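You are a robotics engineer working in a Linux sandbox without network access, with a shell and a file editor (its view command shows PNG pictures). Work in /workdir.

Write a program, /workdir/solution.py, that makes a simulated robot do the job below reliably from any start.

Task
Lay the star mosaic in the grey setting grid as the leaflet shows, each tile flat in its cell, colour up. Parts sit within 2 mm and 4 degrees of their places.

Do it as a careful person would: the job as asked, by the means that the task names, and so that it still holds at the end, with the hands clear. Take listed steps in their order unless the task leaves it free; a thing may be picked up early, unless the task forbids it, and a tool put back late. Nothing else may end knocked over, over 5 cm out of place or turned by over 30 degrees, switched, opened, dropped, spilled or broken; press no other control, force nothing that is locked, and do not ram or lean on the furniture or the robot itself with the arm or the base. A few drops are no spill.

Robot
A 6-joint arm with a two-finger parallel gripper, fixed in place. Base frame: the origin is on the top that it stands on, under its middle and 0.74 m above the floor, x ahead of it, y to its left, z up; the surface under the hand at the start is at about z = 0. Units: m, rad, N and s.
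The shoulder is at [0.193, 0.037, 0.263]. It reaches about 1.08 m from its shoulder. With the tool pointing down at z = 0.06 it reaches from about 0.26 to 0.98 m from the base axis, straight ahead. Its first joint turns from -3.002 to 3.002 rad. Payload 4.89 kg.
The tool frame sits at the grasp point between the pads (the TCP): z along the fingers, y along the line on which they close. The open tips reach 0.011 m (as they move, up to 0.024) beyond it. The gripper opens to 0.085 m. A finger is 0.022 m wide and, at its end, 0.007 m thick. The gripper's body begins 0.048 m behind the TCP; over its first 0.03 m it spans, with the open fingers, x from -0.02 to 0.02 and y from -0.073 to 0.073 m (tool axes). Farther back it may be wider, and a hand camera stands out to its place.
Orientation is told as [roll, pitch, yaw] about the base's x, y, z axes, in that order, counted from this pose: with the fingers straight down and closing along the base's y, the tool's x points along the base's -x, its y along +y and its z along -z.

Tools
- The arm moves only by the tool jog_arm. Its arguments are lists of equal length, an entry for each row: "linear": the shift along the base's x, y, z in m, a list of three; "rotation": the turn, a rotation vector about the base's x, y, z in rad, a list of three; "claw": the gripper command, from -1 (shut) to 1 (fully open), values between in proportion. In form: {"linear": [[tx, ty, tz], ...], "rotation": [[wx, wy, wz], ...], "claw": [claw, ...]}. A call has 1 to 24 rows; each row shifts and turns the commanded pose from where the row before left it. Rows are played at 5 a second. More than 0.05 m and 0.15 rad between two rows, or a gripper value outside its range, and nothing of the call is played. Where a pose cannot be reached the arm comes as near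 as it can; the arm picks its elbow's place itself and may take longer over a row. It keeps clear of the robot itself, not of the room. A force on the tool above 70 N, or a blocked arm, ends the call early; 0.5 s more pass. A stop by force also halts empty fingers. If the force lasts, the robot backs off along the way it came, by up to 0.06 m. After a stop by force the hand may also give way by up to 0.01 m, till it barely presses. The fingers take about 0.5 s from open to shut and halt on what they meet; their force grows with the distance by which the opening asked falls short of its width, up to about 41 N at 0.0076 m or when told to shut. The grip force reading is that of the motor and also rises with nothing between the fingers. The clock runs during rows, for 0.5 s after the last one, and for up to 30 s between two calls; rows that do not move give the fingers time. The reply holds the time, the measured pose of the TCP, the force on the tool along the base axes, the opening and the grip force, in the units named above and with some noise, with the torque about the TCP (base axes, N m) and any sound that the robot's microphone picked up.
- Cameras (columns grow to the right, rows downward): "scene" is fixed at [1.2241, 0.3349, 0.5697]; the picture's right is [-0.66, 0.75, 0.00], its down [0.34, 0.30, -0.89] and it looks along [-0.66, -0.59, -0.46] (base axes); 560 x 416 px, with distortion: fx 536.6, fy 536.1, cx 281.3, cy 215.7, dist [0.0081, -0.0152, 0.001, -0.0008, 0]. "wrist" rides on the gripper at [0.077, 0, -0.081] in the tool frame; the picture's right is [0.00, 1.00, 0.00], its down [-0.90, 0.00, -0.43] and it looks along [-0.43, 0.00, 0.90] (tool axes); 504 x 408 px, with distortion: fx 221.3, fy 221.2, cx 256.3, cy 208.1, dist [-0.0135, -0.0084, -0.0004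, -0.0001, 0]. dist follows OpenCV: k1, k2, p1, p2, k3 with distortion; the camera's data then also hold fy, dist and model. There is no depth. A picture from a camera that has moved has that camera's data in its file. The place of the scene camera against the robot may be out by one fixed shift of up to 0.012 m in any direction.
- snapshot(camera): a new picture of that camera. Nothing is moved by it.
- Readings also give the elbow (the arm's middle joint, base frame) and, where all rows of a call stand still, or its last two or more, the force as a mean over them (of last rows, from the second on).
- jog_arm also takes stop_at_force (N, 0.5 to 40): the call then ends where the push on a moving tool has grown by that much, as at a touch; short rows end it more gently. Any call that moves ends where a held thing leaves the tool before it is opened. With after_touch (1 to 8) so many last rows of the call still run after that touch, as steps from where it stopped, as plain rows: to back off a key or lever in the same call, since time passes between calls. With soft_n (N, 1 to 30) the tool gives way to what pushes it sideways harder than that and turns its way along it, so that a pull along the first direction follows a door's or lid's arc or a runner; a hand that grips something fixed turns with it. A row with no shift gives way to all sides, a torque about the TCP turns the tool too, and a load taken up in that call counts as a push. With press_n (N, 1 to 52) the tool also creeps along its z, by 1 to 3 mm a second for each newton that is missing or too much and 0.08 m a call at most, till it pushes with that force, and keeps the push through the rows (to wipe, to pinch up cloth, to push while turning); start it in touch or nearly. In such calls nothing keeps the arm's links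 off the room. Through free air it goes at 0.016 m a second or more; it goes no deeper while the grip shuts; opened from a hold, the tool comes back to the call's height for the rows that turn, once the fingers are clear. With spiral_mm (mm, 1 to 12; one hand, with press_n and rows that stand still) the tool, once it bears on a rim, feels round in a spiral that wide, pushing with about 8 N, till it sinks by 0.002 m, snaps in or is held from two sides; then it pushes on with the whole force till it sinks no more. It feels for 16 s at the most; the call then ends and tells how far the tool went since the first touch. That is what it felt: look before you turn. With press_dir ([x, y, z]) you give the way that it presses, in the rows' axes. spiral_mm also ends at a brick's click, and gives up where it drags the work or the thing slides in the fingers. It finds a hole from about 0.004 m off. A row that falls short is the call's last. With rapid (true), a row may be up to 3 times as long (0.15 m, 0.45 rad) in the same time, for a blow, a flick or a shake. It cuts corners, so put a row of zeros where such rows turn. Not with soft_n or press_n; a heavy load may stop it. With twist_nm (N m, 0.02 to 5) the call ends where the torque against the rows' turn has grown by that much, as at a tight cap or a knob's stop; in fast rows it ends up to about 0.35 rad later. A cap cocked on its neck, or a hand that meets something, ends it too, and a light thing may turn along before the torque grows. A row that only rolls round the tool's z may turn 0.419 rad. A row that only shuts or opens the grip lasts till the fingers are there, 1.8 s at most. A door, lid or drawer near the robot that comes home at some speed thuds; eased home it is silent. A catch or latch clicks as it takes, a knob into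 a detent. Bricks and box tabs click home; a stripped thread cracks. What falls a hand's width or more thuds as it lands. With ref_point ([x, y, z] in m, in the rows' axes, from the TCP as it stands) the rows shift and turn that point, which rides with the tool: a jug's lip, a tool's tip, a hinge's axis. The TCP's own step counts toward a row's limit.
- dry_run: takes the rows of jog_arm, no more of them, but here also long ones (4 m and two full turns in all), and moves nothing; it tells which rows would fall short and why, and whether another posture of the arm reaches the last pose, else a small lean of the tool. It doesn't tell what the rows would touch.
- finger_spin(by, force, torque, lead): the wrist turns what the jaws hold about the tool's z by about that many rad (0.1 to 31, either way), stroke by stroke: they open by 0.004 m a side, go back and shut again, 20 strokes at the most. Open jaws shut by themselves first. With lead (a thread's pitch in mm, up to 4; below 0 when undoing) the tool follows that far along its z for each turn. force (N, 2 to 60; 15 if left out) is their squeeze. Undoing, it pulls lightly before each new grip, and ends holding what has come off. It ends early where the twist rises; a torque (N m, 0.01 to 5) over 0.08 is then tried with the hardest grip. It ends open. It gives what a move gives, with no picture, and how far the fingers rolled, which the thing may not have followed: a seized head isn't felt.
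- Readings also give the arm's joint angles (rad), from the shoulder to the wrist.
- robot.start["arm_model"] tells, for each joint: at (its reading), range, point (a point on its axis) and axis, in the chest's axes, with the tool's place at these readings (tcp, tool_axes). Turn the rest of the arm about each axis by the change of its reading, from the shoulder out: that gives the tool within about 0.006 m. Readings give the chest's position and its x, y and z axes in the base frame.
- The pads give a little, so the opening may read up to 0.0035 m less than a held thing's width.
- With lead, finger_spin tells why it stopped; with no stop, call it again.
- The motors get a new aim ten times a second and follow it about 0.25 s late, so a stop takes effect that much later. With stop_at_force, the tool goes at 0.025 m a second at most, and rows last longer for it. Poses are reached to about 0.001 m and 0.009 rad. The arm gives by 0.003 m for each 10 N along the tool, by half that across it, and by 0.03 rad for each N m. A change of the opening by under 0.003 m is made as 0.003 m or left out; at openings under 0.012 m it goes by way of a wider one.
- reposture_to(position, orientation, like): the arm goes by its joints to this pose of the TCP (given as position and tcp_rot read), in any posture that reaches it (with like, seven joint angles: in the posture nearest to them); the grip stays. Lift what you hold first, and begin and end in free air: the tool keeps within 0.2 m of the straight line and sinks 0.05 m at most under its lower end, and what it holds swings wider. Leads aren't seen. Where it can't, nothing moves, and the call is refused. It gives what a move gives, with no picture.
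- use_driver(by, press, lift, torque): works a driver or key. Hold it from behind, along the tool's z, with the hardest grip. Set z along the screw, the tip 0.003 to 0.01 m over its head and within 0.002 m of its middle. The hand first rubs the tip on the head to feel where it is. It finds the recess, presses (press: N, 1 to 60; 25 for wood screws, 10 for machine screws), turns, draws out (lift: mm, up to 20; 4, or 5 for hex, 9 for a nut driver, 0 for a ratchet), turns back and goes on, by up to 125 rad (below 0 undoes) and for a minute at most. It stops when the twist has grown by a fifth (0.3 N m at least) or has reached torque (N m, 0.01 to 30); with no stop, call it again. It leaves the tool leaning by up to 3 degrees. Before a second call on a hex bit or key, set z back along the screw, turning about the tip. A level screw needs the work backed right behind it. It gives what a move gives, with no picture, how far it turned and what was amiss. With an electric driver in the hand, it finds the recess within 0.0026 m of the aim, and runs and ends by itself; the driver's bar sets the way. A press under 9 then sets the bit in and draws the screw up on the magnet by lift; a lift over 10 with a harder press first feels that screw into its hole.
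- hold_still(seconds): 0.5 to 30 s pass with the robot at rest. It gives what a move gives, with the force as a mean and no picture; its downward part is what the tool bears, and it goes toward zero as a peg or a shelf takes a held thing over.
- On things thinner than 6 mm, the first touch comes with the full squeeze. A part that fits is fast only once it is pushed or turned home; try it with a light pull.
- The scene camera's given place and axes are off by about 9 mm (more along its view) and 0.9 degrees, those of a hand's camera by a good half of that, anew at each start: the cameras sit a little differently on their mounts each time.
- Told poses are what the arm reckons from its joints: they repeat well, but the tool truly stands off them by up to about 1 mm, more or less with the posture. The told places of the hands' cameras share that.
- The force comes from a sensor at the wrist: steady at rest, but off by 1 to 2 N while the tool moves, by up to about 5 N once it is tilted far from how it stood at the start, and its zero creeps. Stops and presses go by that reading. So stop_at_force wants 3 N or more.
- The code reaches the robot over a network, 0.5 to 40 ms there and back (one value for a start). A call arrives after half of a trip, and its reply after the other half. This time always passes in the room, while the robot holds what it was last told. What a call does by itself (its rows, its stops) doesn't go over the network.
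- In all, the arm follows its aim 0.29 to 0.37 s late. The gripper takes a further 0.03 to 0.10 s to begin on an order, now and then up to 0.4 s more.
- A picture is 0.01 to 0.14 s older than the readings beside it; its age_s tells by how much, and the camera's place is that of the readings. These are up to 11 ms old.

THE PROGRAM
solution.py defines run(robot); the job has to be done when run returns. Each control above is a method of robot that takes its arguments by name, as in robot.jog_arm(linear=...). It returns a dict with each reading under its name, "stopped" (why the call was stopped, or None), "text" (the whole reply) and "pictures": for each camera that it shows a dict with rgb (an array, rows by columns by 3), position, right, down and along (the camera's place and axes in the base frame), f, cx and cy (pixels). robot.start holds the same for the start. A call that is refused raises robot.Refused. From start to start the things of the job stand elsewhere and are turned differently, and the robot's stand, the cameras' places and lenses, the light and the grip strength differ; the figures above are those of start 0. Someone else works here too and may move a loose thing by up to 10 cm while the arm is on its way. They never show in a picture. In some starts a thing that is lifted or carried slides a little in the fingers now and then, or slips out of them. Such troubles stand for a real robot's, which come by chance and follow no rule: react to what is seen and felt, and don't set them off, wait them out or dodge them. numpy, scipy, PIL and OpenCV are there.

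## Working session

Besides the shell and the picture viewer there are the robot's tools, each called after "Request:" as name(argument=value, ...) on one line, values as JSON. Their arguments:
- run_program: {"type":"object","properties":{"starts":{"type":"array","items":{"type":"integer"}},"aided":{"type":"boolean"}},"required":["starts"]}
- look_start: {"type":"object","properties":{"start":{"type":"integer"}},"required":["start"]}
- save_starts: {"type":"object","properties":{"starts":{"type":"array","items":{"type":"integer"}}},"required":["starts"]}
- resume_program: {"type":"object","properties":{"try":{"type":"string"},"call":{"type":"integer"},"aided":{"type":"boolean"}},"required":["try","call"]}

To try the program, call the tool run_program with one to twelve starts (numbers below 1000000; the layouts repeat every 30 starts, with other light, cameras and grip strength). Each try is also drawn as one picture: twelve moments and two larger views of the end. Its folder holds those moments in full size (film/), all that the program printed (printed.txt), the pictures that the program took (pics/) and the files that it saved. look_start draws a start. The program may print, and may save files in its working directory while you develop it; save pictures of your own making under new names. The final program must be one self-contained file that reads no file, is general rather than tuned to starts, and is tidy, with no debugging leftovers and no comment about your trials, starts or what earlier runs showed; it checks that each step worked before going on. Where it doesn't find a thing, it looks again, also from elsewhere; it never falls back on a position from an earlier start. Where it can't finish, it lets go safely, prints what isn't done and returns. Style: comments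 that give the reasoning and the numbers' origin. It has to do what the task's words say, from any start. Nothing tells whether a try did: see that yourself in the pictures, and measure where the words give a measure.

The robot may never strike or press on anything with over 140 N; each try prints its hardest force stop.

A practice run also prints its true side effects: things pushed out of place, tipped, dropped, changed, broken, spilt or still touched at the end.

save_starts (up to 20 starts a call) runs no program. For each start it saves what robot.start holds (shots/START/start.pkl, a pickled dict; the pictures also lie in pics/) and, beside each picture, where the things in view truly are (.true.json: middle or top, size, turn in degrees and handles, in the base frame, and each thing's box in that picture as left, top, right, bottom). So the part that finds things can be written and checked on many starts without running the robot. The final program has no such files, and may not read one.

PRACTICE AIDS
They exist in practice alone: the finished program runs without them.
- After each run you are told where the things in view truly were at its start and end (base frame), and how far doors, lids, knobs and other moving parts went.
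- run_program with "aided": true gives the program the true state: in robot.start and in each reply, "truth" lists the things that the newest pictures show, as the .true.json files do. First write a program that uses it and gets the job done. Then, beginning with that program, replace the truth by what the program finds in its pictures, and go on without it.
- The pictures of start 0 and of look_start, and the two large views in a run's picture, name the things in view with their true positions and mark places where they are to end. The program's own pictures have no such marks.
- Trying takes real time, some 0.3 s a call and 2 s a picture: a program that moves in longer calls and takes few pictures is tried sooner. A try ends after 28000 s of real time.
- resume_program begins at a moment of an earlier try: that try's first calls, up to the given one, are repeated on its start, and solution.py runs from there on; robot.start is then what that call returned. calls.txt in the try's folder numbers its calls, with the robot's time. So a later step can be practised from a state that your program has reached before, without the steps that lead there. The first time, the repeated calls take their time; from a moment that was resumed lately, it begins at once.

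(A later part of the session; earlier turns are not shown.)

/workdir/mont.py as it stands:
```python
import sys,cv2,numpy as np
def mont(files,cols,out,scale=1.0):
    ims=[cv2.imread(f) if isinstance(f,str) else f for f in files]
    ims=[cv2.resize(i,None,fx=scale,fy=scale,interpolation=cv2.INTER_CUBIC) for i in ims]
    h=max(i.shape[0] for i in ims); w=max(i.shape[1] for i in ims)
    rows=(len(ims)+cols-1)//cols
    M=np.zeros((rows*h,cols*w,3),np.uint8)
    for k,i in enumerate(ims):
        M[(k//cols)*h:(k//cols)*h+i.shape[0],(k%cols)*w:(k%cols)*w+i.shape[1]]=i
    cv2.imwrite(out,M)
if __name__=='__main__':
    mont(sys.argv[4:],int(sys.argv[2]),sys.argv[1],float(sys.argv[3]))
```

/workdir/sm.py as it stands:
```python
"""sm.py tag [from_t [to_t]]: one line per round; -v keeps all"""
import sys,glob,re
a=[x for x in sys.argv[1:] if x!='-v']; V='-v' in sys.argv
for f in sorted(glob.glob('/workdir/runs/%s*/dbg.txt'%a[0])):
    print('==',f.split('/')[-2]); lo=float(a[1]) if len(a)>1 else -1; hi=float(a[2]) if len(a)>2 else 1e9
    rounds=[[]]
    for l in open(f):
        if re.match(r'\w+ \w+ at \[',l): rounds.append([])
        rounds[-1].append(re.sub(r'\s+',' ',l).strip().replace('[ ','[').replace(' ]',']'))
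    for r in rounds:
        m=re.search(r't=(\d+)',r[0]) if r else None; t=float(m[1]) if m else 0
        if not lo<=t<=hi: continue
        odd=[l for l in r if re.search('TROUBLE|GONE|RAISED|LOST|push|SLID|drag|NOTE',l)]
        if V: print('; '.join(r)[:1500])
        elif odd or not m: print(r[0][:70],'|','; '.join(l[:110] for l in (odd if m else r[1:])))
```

Request:
run_program(starts=[61,72,74,107,111,123,124,125,128,131,133,149])

```text
start 61: the program ran to its end; ended at 1119 s after 629 calls; force stops 0; side effects: none; picture: runs/020_start61/film.png
truly, at the start (base frame, m): mosaic setting grid middle [0.511, -0.14, 0.014], turned -92.0 degrees; diamond tile middle [0.698, -0.341, 0.017], turned -1.0 degrees; diamond tile middle [0.758, -0.38, 0.017], turned 177.0 degrees; diamond tile middle [0.822, -0.275, 0.017], turned -179.0 degrees; diamond tile middle [0.928, -0.361, 0.016], turned 115.0 degrees; diamond tile middle [0.915, -0.205, 0.017], turned -100.0 degrees; diamond tile middle [0.703, -0.25, 0.017], turned 114.0 degrees; diamond tile middle [0.822, -0.38, 0.017], turned -179.0 degrees; diamond tile middle [0.939, -0.283, 0.015], turned 91.0 degrees; triangle tile middle [0.727, -0.187, 0.017], turned 99.0 degrees; triangle tile middle [0.825, -0.143, 0.017], turned 84.0 degrees; triangle tile middle [0.931, -0.115, 0.008], turned 138.0 degrees; triangle tile middle [0.712, -0.104, 0.01], turned -16.0 degrees; square tile middle [0.243, -0.395, 0.017], turned 132.0 degrees; square tile middle [0.177, -0.175, 0.017], turned 177.0 degrees; square tile middle [0.245, -0.127, 0.016], turned 76.0 degrees
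truly, at the end (base frame, m): mosaic setting grid middle [0.511, -0.14, 0.014], turned -92.0 degrees; diamond tile middle [0.472, -0.155, 0.032], turned -69.0 degrees; diamond tile middle [0.497, -0.1, 0.032], turned -159.0 degrees; diamond tile middle [0.527, -0.179, 0.032], turned -159.0 degrees; diamond tile middle [0.551, -0.125, 0.032], turned 111.0 degrees; diamond tile middle [0.472, -0.122, 0.032], turned -114.0 degrees; diamond tile middle [0.529, -0.101, 0.032], turned 156.0 degrees; diamond tile middle [0.494, -0.179, 0.032], turned 156.0 degrees; diamond tile middle [0.551, -0.157, 0.032], turned 66.0 degrees; triangle tile middle [0.513, -0.077, 0.032], turned 88.0 degrees; triangle tile middle [0.448, -0.137, 0.032], turned 178.0 degrees; triangle tile middle [0.509, -0.203, 0.032], turned -91.0 degrees; triangle tile middle [0.574, -0.141, 0.032], turned -2.0 degrees; square tile middle [0.565, -0.196, 0.032], turned 178.0 degrees; square tile middle [0.111, -0.181, 0.017], turned 178.0 degrees; square tile middle [0.568, -0.086, 0.032], turned 88.0 degrees
Stopped, as no further red square is to be found. Not laid: 1 x red square, 4 x green bar

start 72: the program ran to its end; ended at 960 s after 600 calls; force stops 0; side effects: none; picture: runs/020_start72/film.png
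truly, at the start (base frame, m): mosaic setting grid middle [0.385, 0.084, 0.014], turned -48.0 degrees; diamond tile middle [0.167, 0.242, 0.017], turned 139.0 degrees; diamond tile middle [0.298, 0.381, 0.017], turned -48.0 degrees; diamond tile middle [0.179, 0.374, 0.017], turned 131.0 degrees; diamond tile middle [0.218, 0.496, 0.017], turned 138.0 degrees; diamond tile middle [0.36, 0.346, 0.017], turned 41.0 degrees; diamond tile middle [0.224, 0.306, 0.017], turned -48.0 degrees; diamond tile middle [0.253, 0.426, 0.017], turned -44.0 degrees; diamond tile middle [0.105, 0.447, 0.014], turned 12.0 degrees; triangle tile middle [0.294, 0.278, 0.017], turned 126.0 degrees; triangle tile middle [0.005, 0.279, 0.008], turned 99.0 degrees; triangle tile middle [0.104, 0.283, 0.017], turned -44.0 degrees; triangle tile middle [0.049, 0.388, 0.008], turned 151.0 degrees; square tile middle [0.577, -0.164, 0.017], turned 85.0 degrees; square tile middle [0.694, -0.2, 0.015], turned 138.0 degrees; square tile middle [0.517, -0.128, 0.017], turned -44.0 degrees
truly, at the end (base frame, m): mosaic setting grid middle [0.385, 0.084, 0.014], turned -48.0 degrees; diamond tile middle [0.367, 0.044, 0.032], turned 155.0 degrees; diamond tile middle [0.404, 0.123, 0.032], turned -26.0 degrees; diamond tile middle [0.347, 0.102, 0.032], turned 65.0 degrees; diamond tile middle [0.424, 0.066, 0.032], turned 65.0 degrees; diamond tile middle [0.4, 0.044, 0.032], turned 20.0 degrees; diamond tile middle [0.345, 0.069, 0.032], turned -70.0 degrees; diamond tile middle [0.425, 0.098, 0.032], turned -71.0 degrees; diamond tile middle [0.371, 0.124, 0.032], turned 19.0 degrees; triangle tile middle [0.343, 0.13, 0.032], turned 132.0 degrees; triangle tile middle [0.427, 0.037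, 0.032], turned -48.0 degrees; triangle tile middle [0.339, 0.042, 0.032], turned -137.0 degrees; triangle tile middle [0.432, 0.126, 0.032], turned 43.0 degrees; square tile middle [0.389, 0.162, 0.032], turned 132.0 degrees; square tile middle [0.307, 0.088, 0.032], turned 132.0 degrees; square tile middle [0.382, 0.005, 0.032], turned -48.0 degrees
The mosaic is laid.

start 74: the program ran to its end; ended at 1044 s after 694 calls; force stops 0; side effects: none; picture: runs/020_start74/film.png
truly, at the start (base frame, m): mosaic setting grid middle [0.508, -0.255, 0.014], turned 3.0 degrees; diamond tile middle [0.771, -0.424, 0.017], turned -1.0 degrees; diamond tile middle [0.76, -0.534, 0.016], turned 20.0 degrees; diamond tile middle [0.935, -0.367, 0.015], turned 82.0 degrees; diamond tile middle [0.699, -0.222, 0.015], turned -161.0 degrees; diamond tile middle [0.694, -0.48, 0.017], turned -178.0 degrees; diamond tile middle [0.801, -0.202, 0.008], turned 83.0 degrees; diamond tile middle [0.693, -0.395, 0.017], turned 51.0 degrees; diamond tile middle [0.942, -0.448, 0.013], turned 42.0 degrees; triangle tile middle [0.947, -0.294, 0.008], turned 167.0 degrees; triangle tile middle [0.703, -0.306, 0.017], turned 41.0 degrees; triangle tile middle [0.848, -0.345, 0.017], turned 8.0 degrees; triangle tile middle [0.94, -0.208, 0.008], turned 155.0 degrees; square tile middle [0.11, -0.275, 0.017], turned -178.0 degrees; square tile middle [0.188, -0.412, 0.017], turned 63.0 degrees; square tile middle [0.302, -0.284, 0.017], turned 117.0 degrees
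truly, at the end (base frame, m): mosaic setting grid middle [0.508, -0.255, 0.014], turned 3.0 degrees; diamond tile middle [0.49, -0.217, 0.032], turned 26.0 degrees; diamond tile middle [0.469, -0.273, 0.032], turned 115.0 degrees; diamond tile middle [0.547, -0.237, 0.032], turned 115.0 degrees; diamond tile middle [0.526, -0.294, 0.032], turned -155.0 degrees; diamond tile middle [0.493, -0.295, 0.032], turned 161.0 degrees; diamond tile middle [0.467, -0.24, 0.032], turned 70.0 degrees; diamond tile middle [0.548, -0.269, 0.032], turned 70.0 degrees; diamond tile middle [0.522, -0.215, 0.032], turned -20.0 degrees; triangle tile middle [0.445, -0.257, 0.032], turned -177.0 degrees; triangle tile middle [0.571, -0.253, 0.032], turned 3.0 degrees; triangle tile middle [0.511, -0.318, 0.032], turned -87.0 degrees; triangle tile middle [0.505, -0.193, 0.032], turned 93.0 degrees; square tile middle [0.455, -0.313, 0.032], turned -178.0 degrees; square tile middle [0.45, -0.202, 0.032], turned 93.0 degrees; square tile middle [0.56, -0.197, 0.032], turned -177.0 degrees
The mosaic is laid.

start 107: the program ran to its end; ended at 1304 s after 758 calls; force stops 0; side effects: none; picture: runs/020_start107/film.png
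truly, at the start (base frame, m): mosaic setting grid middle [0.352, 0.051, 0.014], turned -135.0 degrees; diamond tile middle [0.269, 0.261, 0.017], turned -43.0 degrees; diamond tile middle [0.298, 0.381, 0.017], turned -48.0 degrees; diamond tile middle [0.179, 0.352, 0.017], turned -44.0 degrees; diamond tile middle [0.208, 0.471, 0.017], turned -46.0 degrees; diamond tile middle [0.344, 0.335, 0.017], turned -43.0 degrees; diamond tile middle [0.224, 0.306, 0.017], turned -48.0 degrees; diamond tile middle [0.073, 0.284, 0.017], turned 79.0 degrees; diamond tile middle [0.102, 0.447, 0.014], turned -110.0 degrees; triangle tile middle [0.106, 0.196, 0.008], turned -135.0 degrees; triangle tile middle [0.15, 0.238, 0.017], turned -48.0 degrees; triangle tile middle [0.158, 0.134, 0.014], turned -115.0 degrees; triangle tile middle [0.052, 0.391, 0.012], turned -146.0 degrees; square tile middle [0.458, -0.172, 0.008], turned -142.0 degrees; square tile middle [0.565, -0.175, 0.017], turned -48.0 degrees; square tile middle [0.517, -0.128, 0.017], turned -44.0 degrees
truly, at the end (base frame, m): mosaic setting grid middle [0.352, 0.051, 0.014], turned -135.0 degrees; diamond tile middle [0.392, 0.035, 0.032], turned -112.0 degrees; diamond tile middle [0.369, 0.092, 0.032], turned -22.0 degrees; diamond tile middle [0.336, 0.012, 0.032], turned 158.0 degrees; diamond tile middle [0.313, 0.068, 0.032], turned -112.0 degrees; diamond tile middle [0.392, 0.068, 0.032], turned -67.0 degrees; diamond tile middle [0.313, 0.035, 0.032], turned -67.0 degrees; diamond tile middle [0.336, 0.091, 0.032], turned 22.0 degrees; diamond tile middle [0.369, 0.013, 0.032], turned -157.0 degrees; triangle tile middle [0.396, 0.097, 0.032], turned 45.0 degrees; triangle tile middle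 [0.308, 0.007, 0.032], turned -135.0 degrees; triangle tile middle [0.158, 0.134, 0.014], turned -115.0 degrees; triangle tile middle [0.397, 0.007, 0.032], turned -45.0 degrees; square tile middle [0.458, -0.172, 0.008], turned -142.0 degrees; square tile middle [0.565, -0.175, 0.017], turned -48.0 degrees; square tile middle [0.517, -0.128, 0.017], turned -44.0 degrees
Stopped, as trying again does not help. Not laid: 1 x white triangle, 4 x red square, 4 x green bar

start 111: the program ran to its end; ended at 873 s after 553 calls; force stops 0; side effects: none; picture: runs/020_start111/film.png
truly, at the start (base frame, m): mosaic setting grid middle [0.506, -0.377, 0.014], turned 176.0 degrees; diamond tile middle [0.712, -0.373, 0.017], turned -179.0 degrees; diamond tile middle [0.716, -0.492, 0.017], turned -121.0 degrees; diamond tile middle [0.916, -0.29, 0.017], turned 116.0 degrees; diamond tile middle [0.886, -0.48, 0.017], turned 179.0 degrees; diamond tile middle [0.763, -0.257, 0.017], turned -172.0 degrees; diamond tile middle [0.758, -0.375, 0.017], turned 177.0 degrees; diamond tile middle [0.822, -0.298, 0.017], turned 170.0 degrees; diamond tile middle [0.685, -0.234, 0.017], turned 164.0 degrees; triangle tile middle [0.931, -0.537, 0.012], turned -172.0 degrees; triangle tile middle [0.937, -0.213, 0.008], turned -42.0 degrees; triangle tile middle [0.945, -0.427, 0.008], turned 174.0 degrees; triangle tile middle [0.857, -0.2, 0.008], turned -4.0 degrees; square tile middle [0.088, -0.284, 0.017], turned 102.0 degrees; square tile middle [0.17, -0.297, 0.017], turned 93.0 degrees; square tile middle [0.278, -0.195, 0.008], turned -60.0 degrees
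truly, at the end (base frame, m): mosaic setting grid middle [0.506, -0.377, 0.014], turned 176.0 degrees; diamond tile middle [0.493, -0.338, 0.032], turned -162.0 degrees; diamond tile middle [0.519, -0.418, 0.032], turned -162.0 degrees; diamond tile middle [0.547, -0.364, 0.032], turned 108.0 degrees; diamond tile middle [0.466, -0.391, 0.032], turned 108.0 degrees; diamond tile middle [0.543, -0.396, 0.032], turned -117.0 degrees; diamond tile middle [0.467, -0.358, 0.032], turned 63.0 degrees; diamond tile middle [0.487, -0.415, 0.032], turned 153.0 degrees; diamond tile middle [0.525, -0.339, 0.032], turned 153.0 degrees; triangle tile middle [0.51, -0.314, 0.032], turned 85.0 degrees; triangle tile middle [0.501, -0.439, 0.032], turned -94.0 degrees; triangle tile middle [0.443, -0.373, 0.032], turned 176.0 degrees; triangle tile middle [0.569, -0.383, 0.032], turned -5.0 degrees; square tile middle [0.565, -0.326, 0.032], turned 85.0 degrees; square tile middle [0.557, -0.436, 0.032], turned 176.0 degrees; square tile middle [0.455, -0.317, 0.032], turned -4.0 degrees
The mosaic is laid.

start 123: the program ran to its end; ended at 987 s after 593 calls; force stops 0; side effects: none; picture: runs/020_start123/film.png
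truly, at the start (base frame, m): mosaic setting grid middle [0.411, -0.444, 0.014], turned 96.0 degrees; diamond tile middle [0.275, -0.644, 0.017], turned 92.0 degrees; diamond tile middle [0.17, -0.708, 0.017], turned 87.0 degrees; diamond tile middle [0.275, -0.772, 0.017], turned 91.0 degrees; diamond tile middle [0.132, -0.845, 0.017], turned 43.0 degrees; diamond tile middle [0.187, -0.638, 0.017], turned -158.0 degrees; diamond tile middle [0.275, -0.708, 0.017], turned 87.0 degrees; diamond tile middle [0.17, -0.772, 0.017], turned 91.0 degrees; diamond tile middle [0.328, -0.891, 0.014], turned 156.0 degrees; triangle tile middle [0.376, -0.649, 0.017], turned 92.0 degrees; triangle tile middle [0.38, -0.777, 0.017], turned 62.0 degrees; triangle tile middle [0.396, -0.87, 0.017], turned 180.0 degrees; triangle tile middle [0.249, -0.885, 0.013], turned 94.0 degrees; square tile middle [0.345, -0.029, 0.017], turned -164.0 degrees; square tile middle [0.375, -0.127, 0.017], turned 87.0 degrees; square tile middle [0.375, -0.193, 0.017], turned 91.0 degrees
truly, at the end (base frame, m): mosaic setting grid middle [0.411, -0.444, 0.014], turned 96.0 degrees; diamond tile middle [0.391, -0.407, 0.032], turned 29.0 degrees; diamond tile middle [0.448, -0.424, 0.032], turned 118.0 degrees; diamond tile middle [0.373, -0.464, 0.032], turned 118.0 degrees; diamond tile middle [0.431, -0.482, 0.032], turned 28.0 degrees; diamond tile middle [0.451, -0.457, 0.032], turned -107.0 degrees; diamond tile middle [0.423, -0.404, 0.032], turned 164.0 degrees; diamond tile middle [0.371, -0.432, 0.032], turned 74.0 degrees; diamond tile middle [0.399, -0.485, 0.032], turned 163.0 degrees; triangle tile middle [0.405, -0.382, 0.032], turned 96.0 degrees; triangle tile middle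 [0.473, -0.437, 0.032], turned 6.0 degrees; triangle tile middle [0.349, -0.45, 0.032], turned -174.0 degrees; triangle tile middle [0.417, -0.506, 0.032], turned -85.0 degrees; square tile middle [0.35, -0.394, 0.032], turned -174.0 degrees; square tile middle [0.472, -0.494, 0.032], turned 96.0 degrees; square tile middle [0.461, -0.383, 0.032], turned 95.0 degrees
The mosaic is laid.

start 124: the program ran to its end; ended at 1072 s after 651 calls; force stops 0; side effects: none; picture: runs/020_start124/film.png
truly, at the start (base frame, m): mosaic setting grid middle [0.455, -0.256, 0.014], turned 97.0 degrees; diamond tile middle [0.647, -0.325, 0.017], turned -178.0 degrees; diamond tile middle [0.71, -0.43, 0.017], turned 177.0 degrees; diamond tile middle [0.77, -0.173, 0.014], turned -66.0 degrees; diamond tile middle [0.838, -0.43, 0.017], turned 179.0 degrees; diamond tile middle [0.646, -0.43, 0.017], turned -178.0 degrees; diamond tile middle [0.711, -0.325, 0.017], turned 177.0 degrees; diamond tile middle [0.774, -0.43, 0.017], turned -179.0 degrees; diamond tile middle [0.839, -0.325, 0.017], turned 179.0 degrees; triangle tile middle [0.651, -0.223, 0.017], turned -178.0 degrees; triangle tile middle [0.636, -0.148, 0.008], turned -83.0 degrees; triangle tile middle [0.887, -0.482, 0.013], turned 0.0 degrees; triangle tile middle [0.742, -0.231, 0.017], turned 88.0 degrees; square tile middle [0.13, -0.245, 0.017], turned 171.0 degrees; square tile middle [0.004, -0.302, 0.013], turned 160.0 degrees; square tile middle [0.005, -0.373, 0.013], turned 102.0 degrees
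truly, at the end (base frame, m): mosaic setting grid middle [0.455, -0.256, 0.014], turned 97.0 degrees; diamond tile middle [0.433, -0.219, 0.032], turned -150.0 degrees; diamond tile middle [0.476, -0.294, 0.032], turned -150.0 degrees; diamond tile middle [0.492, -0.235, 0.032], turned -60.0 degrees; diamond tile middle [0.418, -0.278, 0.032], turned 120.0 degrees; diamond tile middle [0.496, -0.267, 0.032], turned -105.0 degrees; diamond tile middle [0.414, -0.245, 0.032], turned 75.0 degrees; diamond tile middle [0.443, -0.297, 0.032], turned 165.0 degrees; diamond tile middle [0.466, -0.215, 0.032], turned 164.0 degrees; triangle tile middle [0.392, -0.264, 0.032], turned -173.0 degrees; triangle tile middle [0.463, -0.318, 0.032], turned -83.0 degrees; triangle tile middle [0.517, -0.249, 0.032], turned 7.0 degrees; triangle tile middle [0.447, -0.193, 0.032], turned 98.0 degrees; square tile middle [0.503, -0.194, 0.032], turned -173.0 degrees; square tile middle [0.392, -0.208, 0.032], turned -173.0 degrees; square tile middle [0.516, -0.304, 0.032], turned 97.0 degrees
The mosaic is laid.

start 125: the program ran to its end; ended at 892 s after 590 calls; force stops 0; side effects: none; picture: runs/020_start125/film.png
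truly, at the start (base frame, m): mosaic setting grid middle [0.453, -0.301, 0.014], turned -95.0 degrees; diamond tile middle [0.68, -0.385, 0.017], turned -64.0 degrees; diamond tile middle [0.805, -0.281, 0.017], turned -125.0 degrees; diamond tile middle [0.772, -0.375, 0.017], turned -179.0 degrees; diamond tile middle [0.827, -0.515, 0.017], turned -5.0 degrees; diamond tile middle [0.701, -0.483, 0.017], turned -137.0 degrees; diamond tile middle [0.895, -0.468, 0.012], turned -32.0 degrees; diamond tile middle [0.772, -0.48, 0.017], turned -179.0 degrees; diamond tile middle [0.836, -0.375, 0.017], turned 179.0 degrees; triangle tile middle [0.643, -0.254, 0.017], turned 52.0 degrees; triangle tile middle [0.816, -0.201, 0.008], turned -96.0 degrees; triangle tile middle [0.741, -0.201, 0.01], turned -19.0 degrees; triangle tile middle [0.877, -0.295, 0.017], turned -162.0 degrees; square tile middle [0.029, -0.281, 0.017], turned -149.0 degrees; square tile middle [0.127, -0.275, 0.017], turned 177.0 degrees; square tile middle [0.19, -0.214, 0.014], turned -17.0 degrees
truly, at the end (base frame, m): mosaic setting grid middle [0.453, -0.301, 0.014], turned -95.0 degrees; diamond tile middle [0.494, -0.288, 0.032], turned -73.0 degrees; diamond tile middle [0.466, -0.342, 0.032], turned -162.0 degrees; diamond tile middle [0.44, -0.261, 0.032], turned -162.0 degrees; diamond tile middle [0.413, -0.314, 0.032], turned -72.0 degrees; diamond tile middle [0.49, -0.321, 0.032], turned -118.0 degrees; diamond tile middle [0.415, -0.281, 0.032], turned -117.0 degrees; diamond tile middle [0.472, -0.263, 0.032], turned 153.0 degrees; diamond tile middle [0.433, -0.338, 0.032], turned 153.0 degrees; triangle tile middle [0.458, -0.239, 0.032], turned 85.0 degrees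; triangle tile middle [0.448, -0.363, 0.032], turned -95.0 degrees; triangle tile middle [0.516, -0.307, 0.032], turned -5.0 degrees; triangle tile middle [0.39, -0.295, 0.032], turned 175.0 degrees; square tile middle [0.393, -0.352, 0.032], turned 175.0 degrees; square tile middle [0.513, -0.25, 0.032], turned 176.0 degrees; square tile middle [0.402, -0.241, 0.032], turned -95.0 degrees
The mosaic is laid.

start 128: the program ran to its end; ended at 854 s after 545 calls; force stops 0; side effects: none; picture: runs/020_start128/film.png
truly, at the start (base frame, m): mosaic setting grid middle [0.454, -0.391, 0.014], turned 180.0 degrees; diamond tile middle [0.644, -0.375, 0.017], turned -178.0 degrees; diamond tile middle [0.708, -0.48, 0.017], turned 177.0 degrees; diamond tile middle [0.772, -0.375, 0.017], turned -179.0 degrees; diamond tile middle [0.893, -0.535, 0.013], turned 47.0 degrees; diamond tile middle [0.644, -0.48, 0.017], turned -178.0 degrees; diamond tile middle [0.708, -0.375, 0.017], turned 177.0 degrees; diamond tile middle [0.772, -0.48, 0.017], turned -179.0 degrees; diamond tile middle [0.849, -0.363, 0.017], turned -54.0 degrees; triangle tile middle [0.652, -0.259, 0.017], turned 174.0 degrees; triangle tile middle [0.716, -0.209, 0.008], turned 33.0 degrees; triangle tile middle [0.784, -0.265, 0.017], turned 170.0 degrees; triangle tile middle [0.894, -0.238, 0.011], turned 106.0 degrees; square tile middle [0.013, -0.376, 0.014], turned -43.0 degrees; square tile middle [0.011, -0.456, 0.014], turned -135.0 degrees; square tile middle [0.193, -0.275, 0.017], turned -179.0 degrees
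truly, at the end (base frame, m): mosaic setting grid middle [0.454, -0.391, 0.014], turned 180.0 degrees; diamond tile middle [0.438, -0.351, 0.032], turned -158.0 degrees; diamond tile middle [0.415, -0.407, 0.032], turned 112.0 degrees; diamond tile middle [0.47, -0.43, 0.032], turned -158.0 degrees; diamond tile middle [0.494, -0.374, 0.032], turned 112.0 degrees; diamond tile middle [0.471, -0.351, 0.032], turned 157.0 degrees; diamond tile middle [0.493, -0.407, 0.032], turned 67.0 degrees; diamond tile middle [0.438, -0.43, 0.032], turned 157.0 degrees; diamond tile middle [0.415, -0.374, 0.032], turned -113.0 degrees; triangle tile middle [0.392, -0.39, 0.032], turned 180.0 degrees; triangle tile middle [0.517, -0.392, 0.032], turned 0.0 degrees; triangle tile middle [0.455, -0.328, 0.032], turned 90.0 degrees; triangle tile middle [0.454, -0.454, 0.032], turned -90.0 degrees; square tile middle [0.51, -0.335, 0.032], turned 0.0 degrees; square tile middle [0.509, -0.446, 0.032], turned 180.0 degrees; square tile middle [0.398, -0.446, 0.032], turned 180.0 degrees
The mosaic is laid.

start 131: the program ran to its end; ended at 958 s after 638 calls; force stops 0; side effects: none; picture: runs/020_start131/film.png
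truly, at the start (base frame, m): mosaic setting grid middle [0.511, -0.332, 0.014], turned -177.0 degrees; diamond tile middle [0.936, -0.465, 0.013], turned 153.0 degrees; diamond tile middle [0.758, -0.48, 0.017], turned 177.0 degrees; diamond tile middle [0.822, -0.375, 0.017], turned -179.0 degrees; diamond tile middle [0.914, -0.293, 0.017], turned 39.0 degrees; diamond tile middle [0.694, -0.48, 0.017], turned -178.0 degrees; diamond tile middle [0.912, -0.371, 0.017], turned 78.0 degrees; diamond tile middle [0.822, -0.48, 0.017], turned -179.0 degrees; diamond tile middle [0.931, -0.214, 0.008], turned 94.0 degrees; triangle tile middle [0.712, -0.268, 0.017], turned -95.0 degrees; triangle tile middle [0.738, -0.2, 0.008], turned -117.0 degrees; triangle tile middle [0.747, -0.334, 0.017], turned 7.0 degrees; triangle tile middle [0.804, -0.222, 0.015], turned 19.0 degrees; square tile middle [0.066, -0.429, 0.015], turned -105.0 degrees; square tile middle [0.246, -0.208, 0.013], turned 31.0 degrees; square tile middle [0.104, -0.352, 0.017], turned 152.0 degrees
truly, at the end (base frame, m): mosaic setting grid middle [0.511, -0.332, 0.014], turned -177.0 degrees; diamond tile middle [0.549, -0.314, 0.032], turned -65.0 degrees; diamond tile middle [0.472, -0.351, 0.032], turned 115.0 degrees; diamond tile middle [0.529, -0.371, 0.032], turned -155.0 degrees; diamond tile middle [0.493, -0.294, 0.032], turned 26.0 degrees; diamond tile middle [0.496, -0.372, 0.032], turned 160.0 degrees; diamond tile middle [0.471, -0.317, 0.032], turned 70.0 degrees; diamond tile middle [0.525, -0.292, 0.032], turned 160.0 degrees; diamond tile middle [0.55, -0.347, 0.032], turned 70.0 degrees; triangle tile middle [0.508, -0.27, 0.032], turned 92.0 degrees; triangle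 tile middle [0.448, -0.336, 0.032], turned -177.0 degrees; triangle tile middle [0.513, -0.395, 0.032], turned -87.0 degrees; triangle tile middle [0.573, -0.329, 0.032], turned 3.0 degrees; square tile middle [0.564, -0.275, 0.032], turned -87.0 degrees; square tile middle [0.569, -0.385, 0.032], turned 2.0 degrees; square tile middle [0.452, -0.279, 0.032], turned -177.0 degrees
The mosaic is laid.

start 133: the program ran to its end; ended at 1612 s after 985 calls; force stops 0; side effects: none; picture: runs/020_start133/film.png
truly, at the start (base frame, m): mosaic setting grid middle [0.49, -0.385, 0.014], turned 178.0 degrees; diamond tile middle [0.697, -0.342, 0.017], turned -22.0 degrees; diamond tile middle [0.758, -0.48, 0.017], turned 177.0 degrees; diamond tile middle [0.841, -0.268, 0.017], turned 3.0 degrees; diamond tile middle [0.924, -0.501, 0.017], turned -95.0 degrees; diamond tile middle [0.694, -0.48, 0.017], turned -178.0 degrees; diamond tile middle [0.829, -0.371, 0.017], turned -142.0 degrees; diamond tile middle [0.822, -0.48, 0.017], turned -179.0 degrees; diamond tile middle [0.938, -0.413, 0.014], turned -54.0 degrees; triangle tile middle [0.69, -0.241, 0.017], turned -133.0 degrees; triangle tile middle [0.763, -0.275, 0.017], turned 177.0 degrees; triangle tile middle [0.914, -0.207, 0.008], turned 105.0 degrees; triangle tile middle [0.907, -0.295, 0.017], turned 56.0 degrees; square tile middle [0.056, -0.325, 0.013], turned -99.0 degrees; square tile middle [0.177, -0.275, 0.017], turned 177.0 degrees; square tile middle [0.243, -0.275, 0.017], turned -179.0 degrees
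truly, at the end (base frame, m): mosaic setting grid middle [0.49, -0.385, 0.014], turned 178.0 degrees; diamond tile middle [0.451, -0.4, 0.032], turned -70.0 degrees; diamond tile middle [0.505, -0.426, 0.032], turned -160.0 degrees; diamond tile middle [0.476, -0.346, 0.032], turned 20.0 degrees; diamond tile middle [0.531, -0.37, 0.032], turned -70.0 degrees; diamond tile middle [0.473, -0.424, 0.032], turned 155.0 degrees; diamond tile middle [0.452, -0.367, 0.032], turned 65.0 degrees; diamond tile middle [0.508, -0.347, 0.032], turned 155.0 degrees; diamond tile middle [0.529, -0.402, 0.032], turned -115.0 degrees; triangle tile middle [0.427, -0.382, 0.032], turned 178.0 degrees; triangle tile middle [0.488, -0.448, 0.032], turned -93.0 degrees; triangle tile middle [0.493, -0.323, 0.032], turned 88.0 degrees; triangle tile middle [0.553, -0.388, 0.032], turned -2.0 degrees; square tile middle [0.544, -0.443, 0.032], turned -92.0 degrees; square tile middle [0.433, -0.438, 0.032], turned 177.0 degrees; square tile middle [0.437, -0.327, 0.032], turned 177.0 degrees
Stopped, as trying again does not help. Not laid: 1 x green bar

start 149: the program ran to its end; ended at 1150 s after 720 calls; force stops 0; side effects: none; picture: runs/020_start149/film.png
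truly, at the start (base frame, m): mosaic setting grid middle [0.4, -0.098, 0.014], turned 46.0 degrees; diamond tile middle [0.544, 0.014, 0.017], turned -133.0 degrees; diamond tile middle [0.679, -0.01, 0.017], turned 86.0 degrees; diamond tile middle [0.634, 0.104, 0.017], turned -134.0 degrees; diamond tile middle [0.83, 0.077, 0.008], turned 34.0 degrees; diamond tile middle [0.618, -0.061, 0.017], turned -133.0 degrees; diamond tile middle [0.582, 0.07, 0.017], turned 69.0 degrees; diamond tile middle [0.751, 0.021, 0.017], turned -125.0 degrees; diamond tile middle [0.66, 0.207, 0.017], turned 96.0 degrees; triangle tile middle [0.474, 0.11, 0.017], turned 0.0 degrees; triangle tile middle [0.499, 0.217, 0.008], turned -58.0 degrees; triangle tile middle [0.555, 0.195, 0.017], turned -26.0 degrees; triangle tile middle [0.573, 0.291, 0.008], turned -107.0 degrees; square tile middle [0.107, -0.282, 0.017], turned -138.0 degrees; square tile middle [0.154, -0.234, 0.017], turned -134.0 degrees; square tile middle [0.156, -0.329, 0.017], turned 57.0 degrees
truly, at the end (base frame, m): mosaic setting grid middle [0.4, -0.098, 0.014], turned 46.0 degrees; diamond tile middle [0.385, -0.137, 0.032], turned 158.0 degrees; diamond tile middle [0.36, -0.082, 0.032], turned 68.0 degrees; diamond tile middle [0.416, -0.058, 0.032], turned 158.0 degrees; diamond tile middle [0.44, -0.114, 0.032], turned 68.0 degrees; diamond tile middle [0.416, -0.137, 0.032], turned -157.0 degrees; diamond tile middle [0.383, -0.059, 0.032], turned 23.0 degrees; diamond tile middle [0.361, -0.115, 0.032], turned 113.0 degrees; diamond tile middle [0.44, -0.081, 0.032], turned 114.0 degrees; triangle tile middle [0.444, -0.053, 0.032], turned 45.0 degrees; triangle tile middle [0.446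, -0.142, 0.032], turned -44.0 degrees; triangle tile middle [0.356, -0.143, 0.032], turned -135.0 degrees; triangle tile middle [0.355, -0.054, 0.032], turned 135.0 degrees; square tile middle [0.025, -0.449, 0.008], turned -87.0 degrees; square tile middle [0.107, -0.282, 0.017], turned -138.0 degrees; square tile middle [0.154, -0.234, 0.017], turned -134.0 degrees
Stopped, as trying again does not help. Not laid: 3 x red square, 4 x green bar
```

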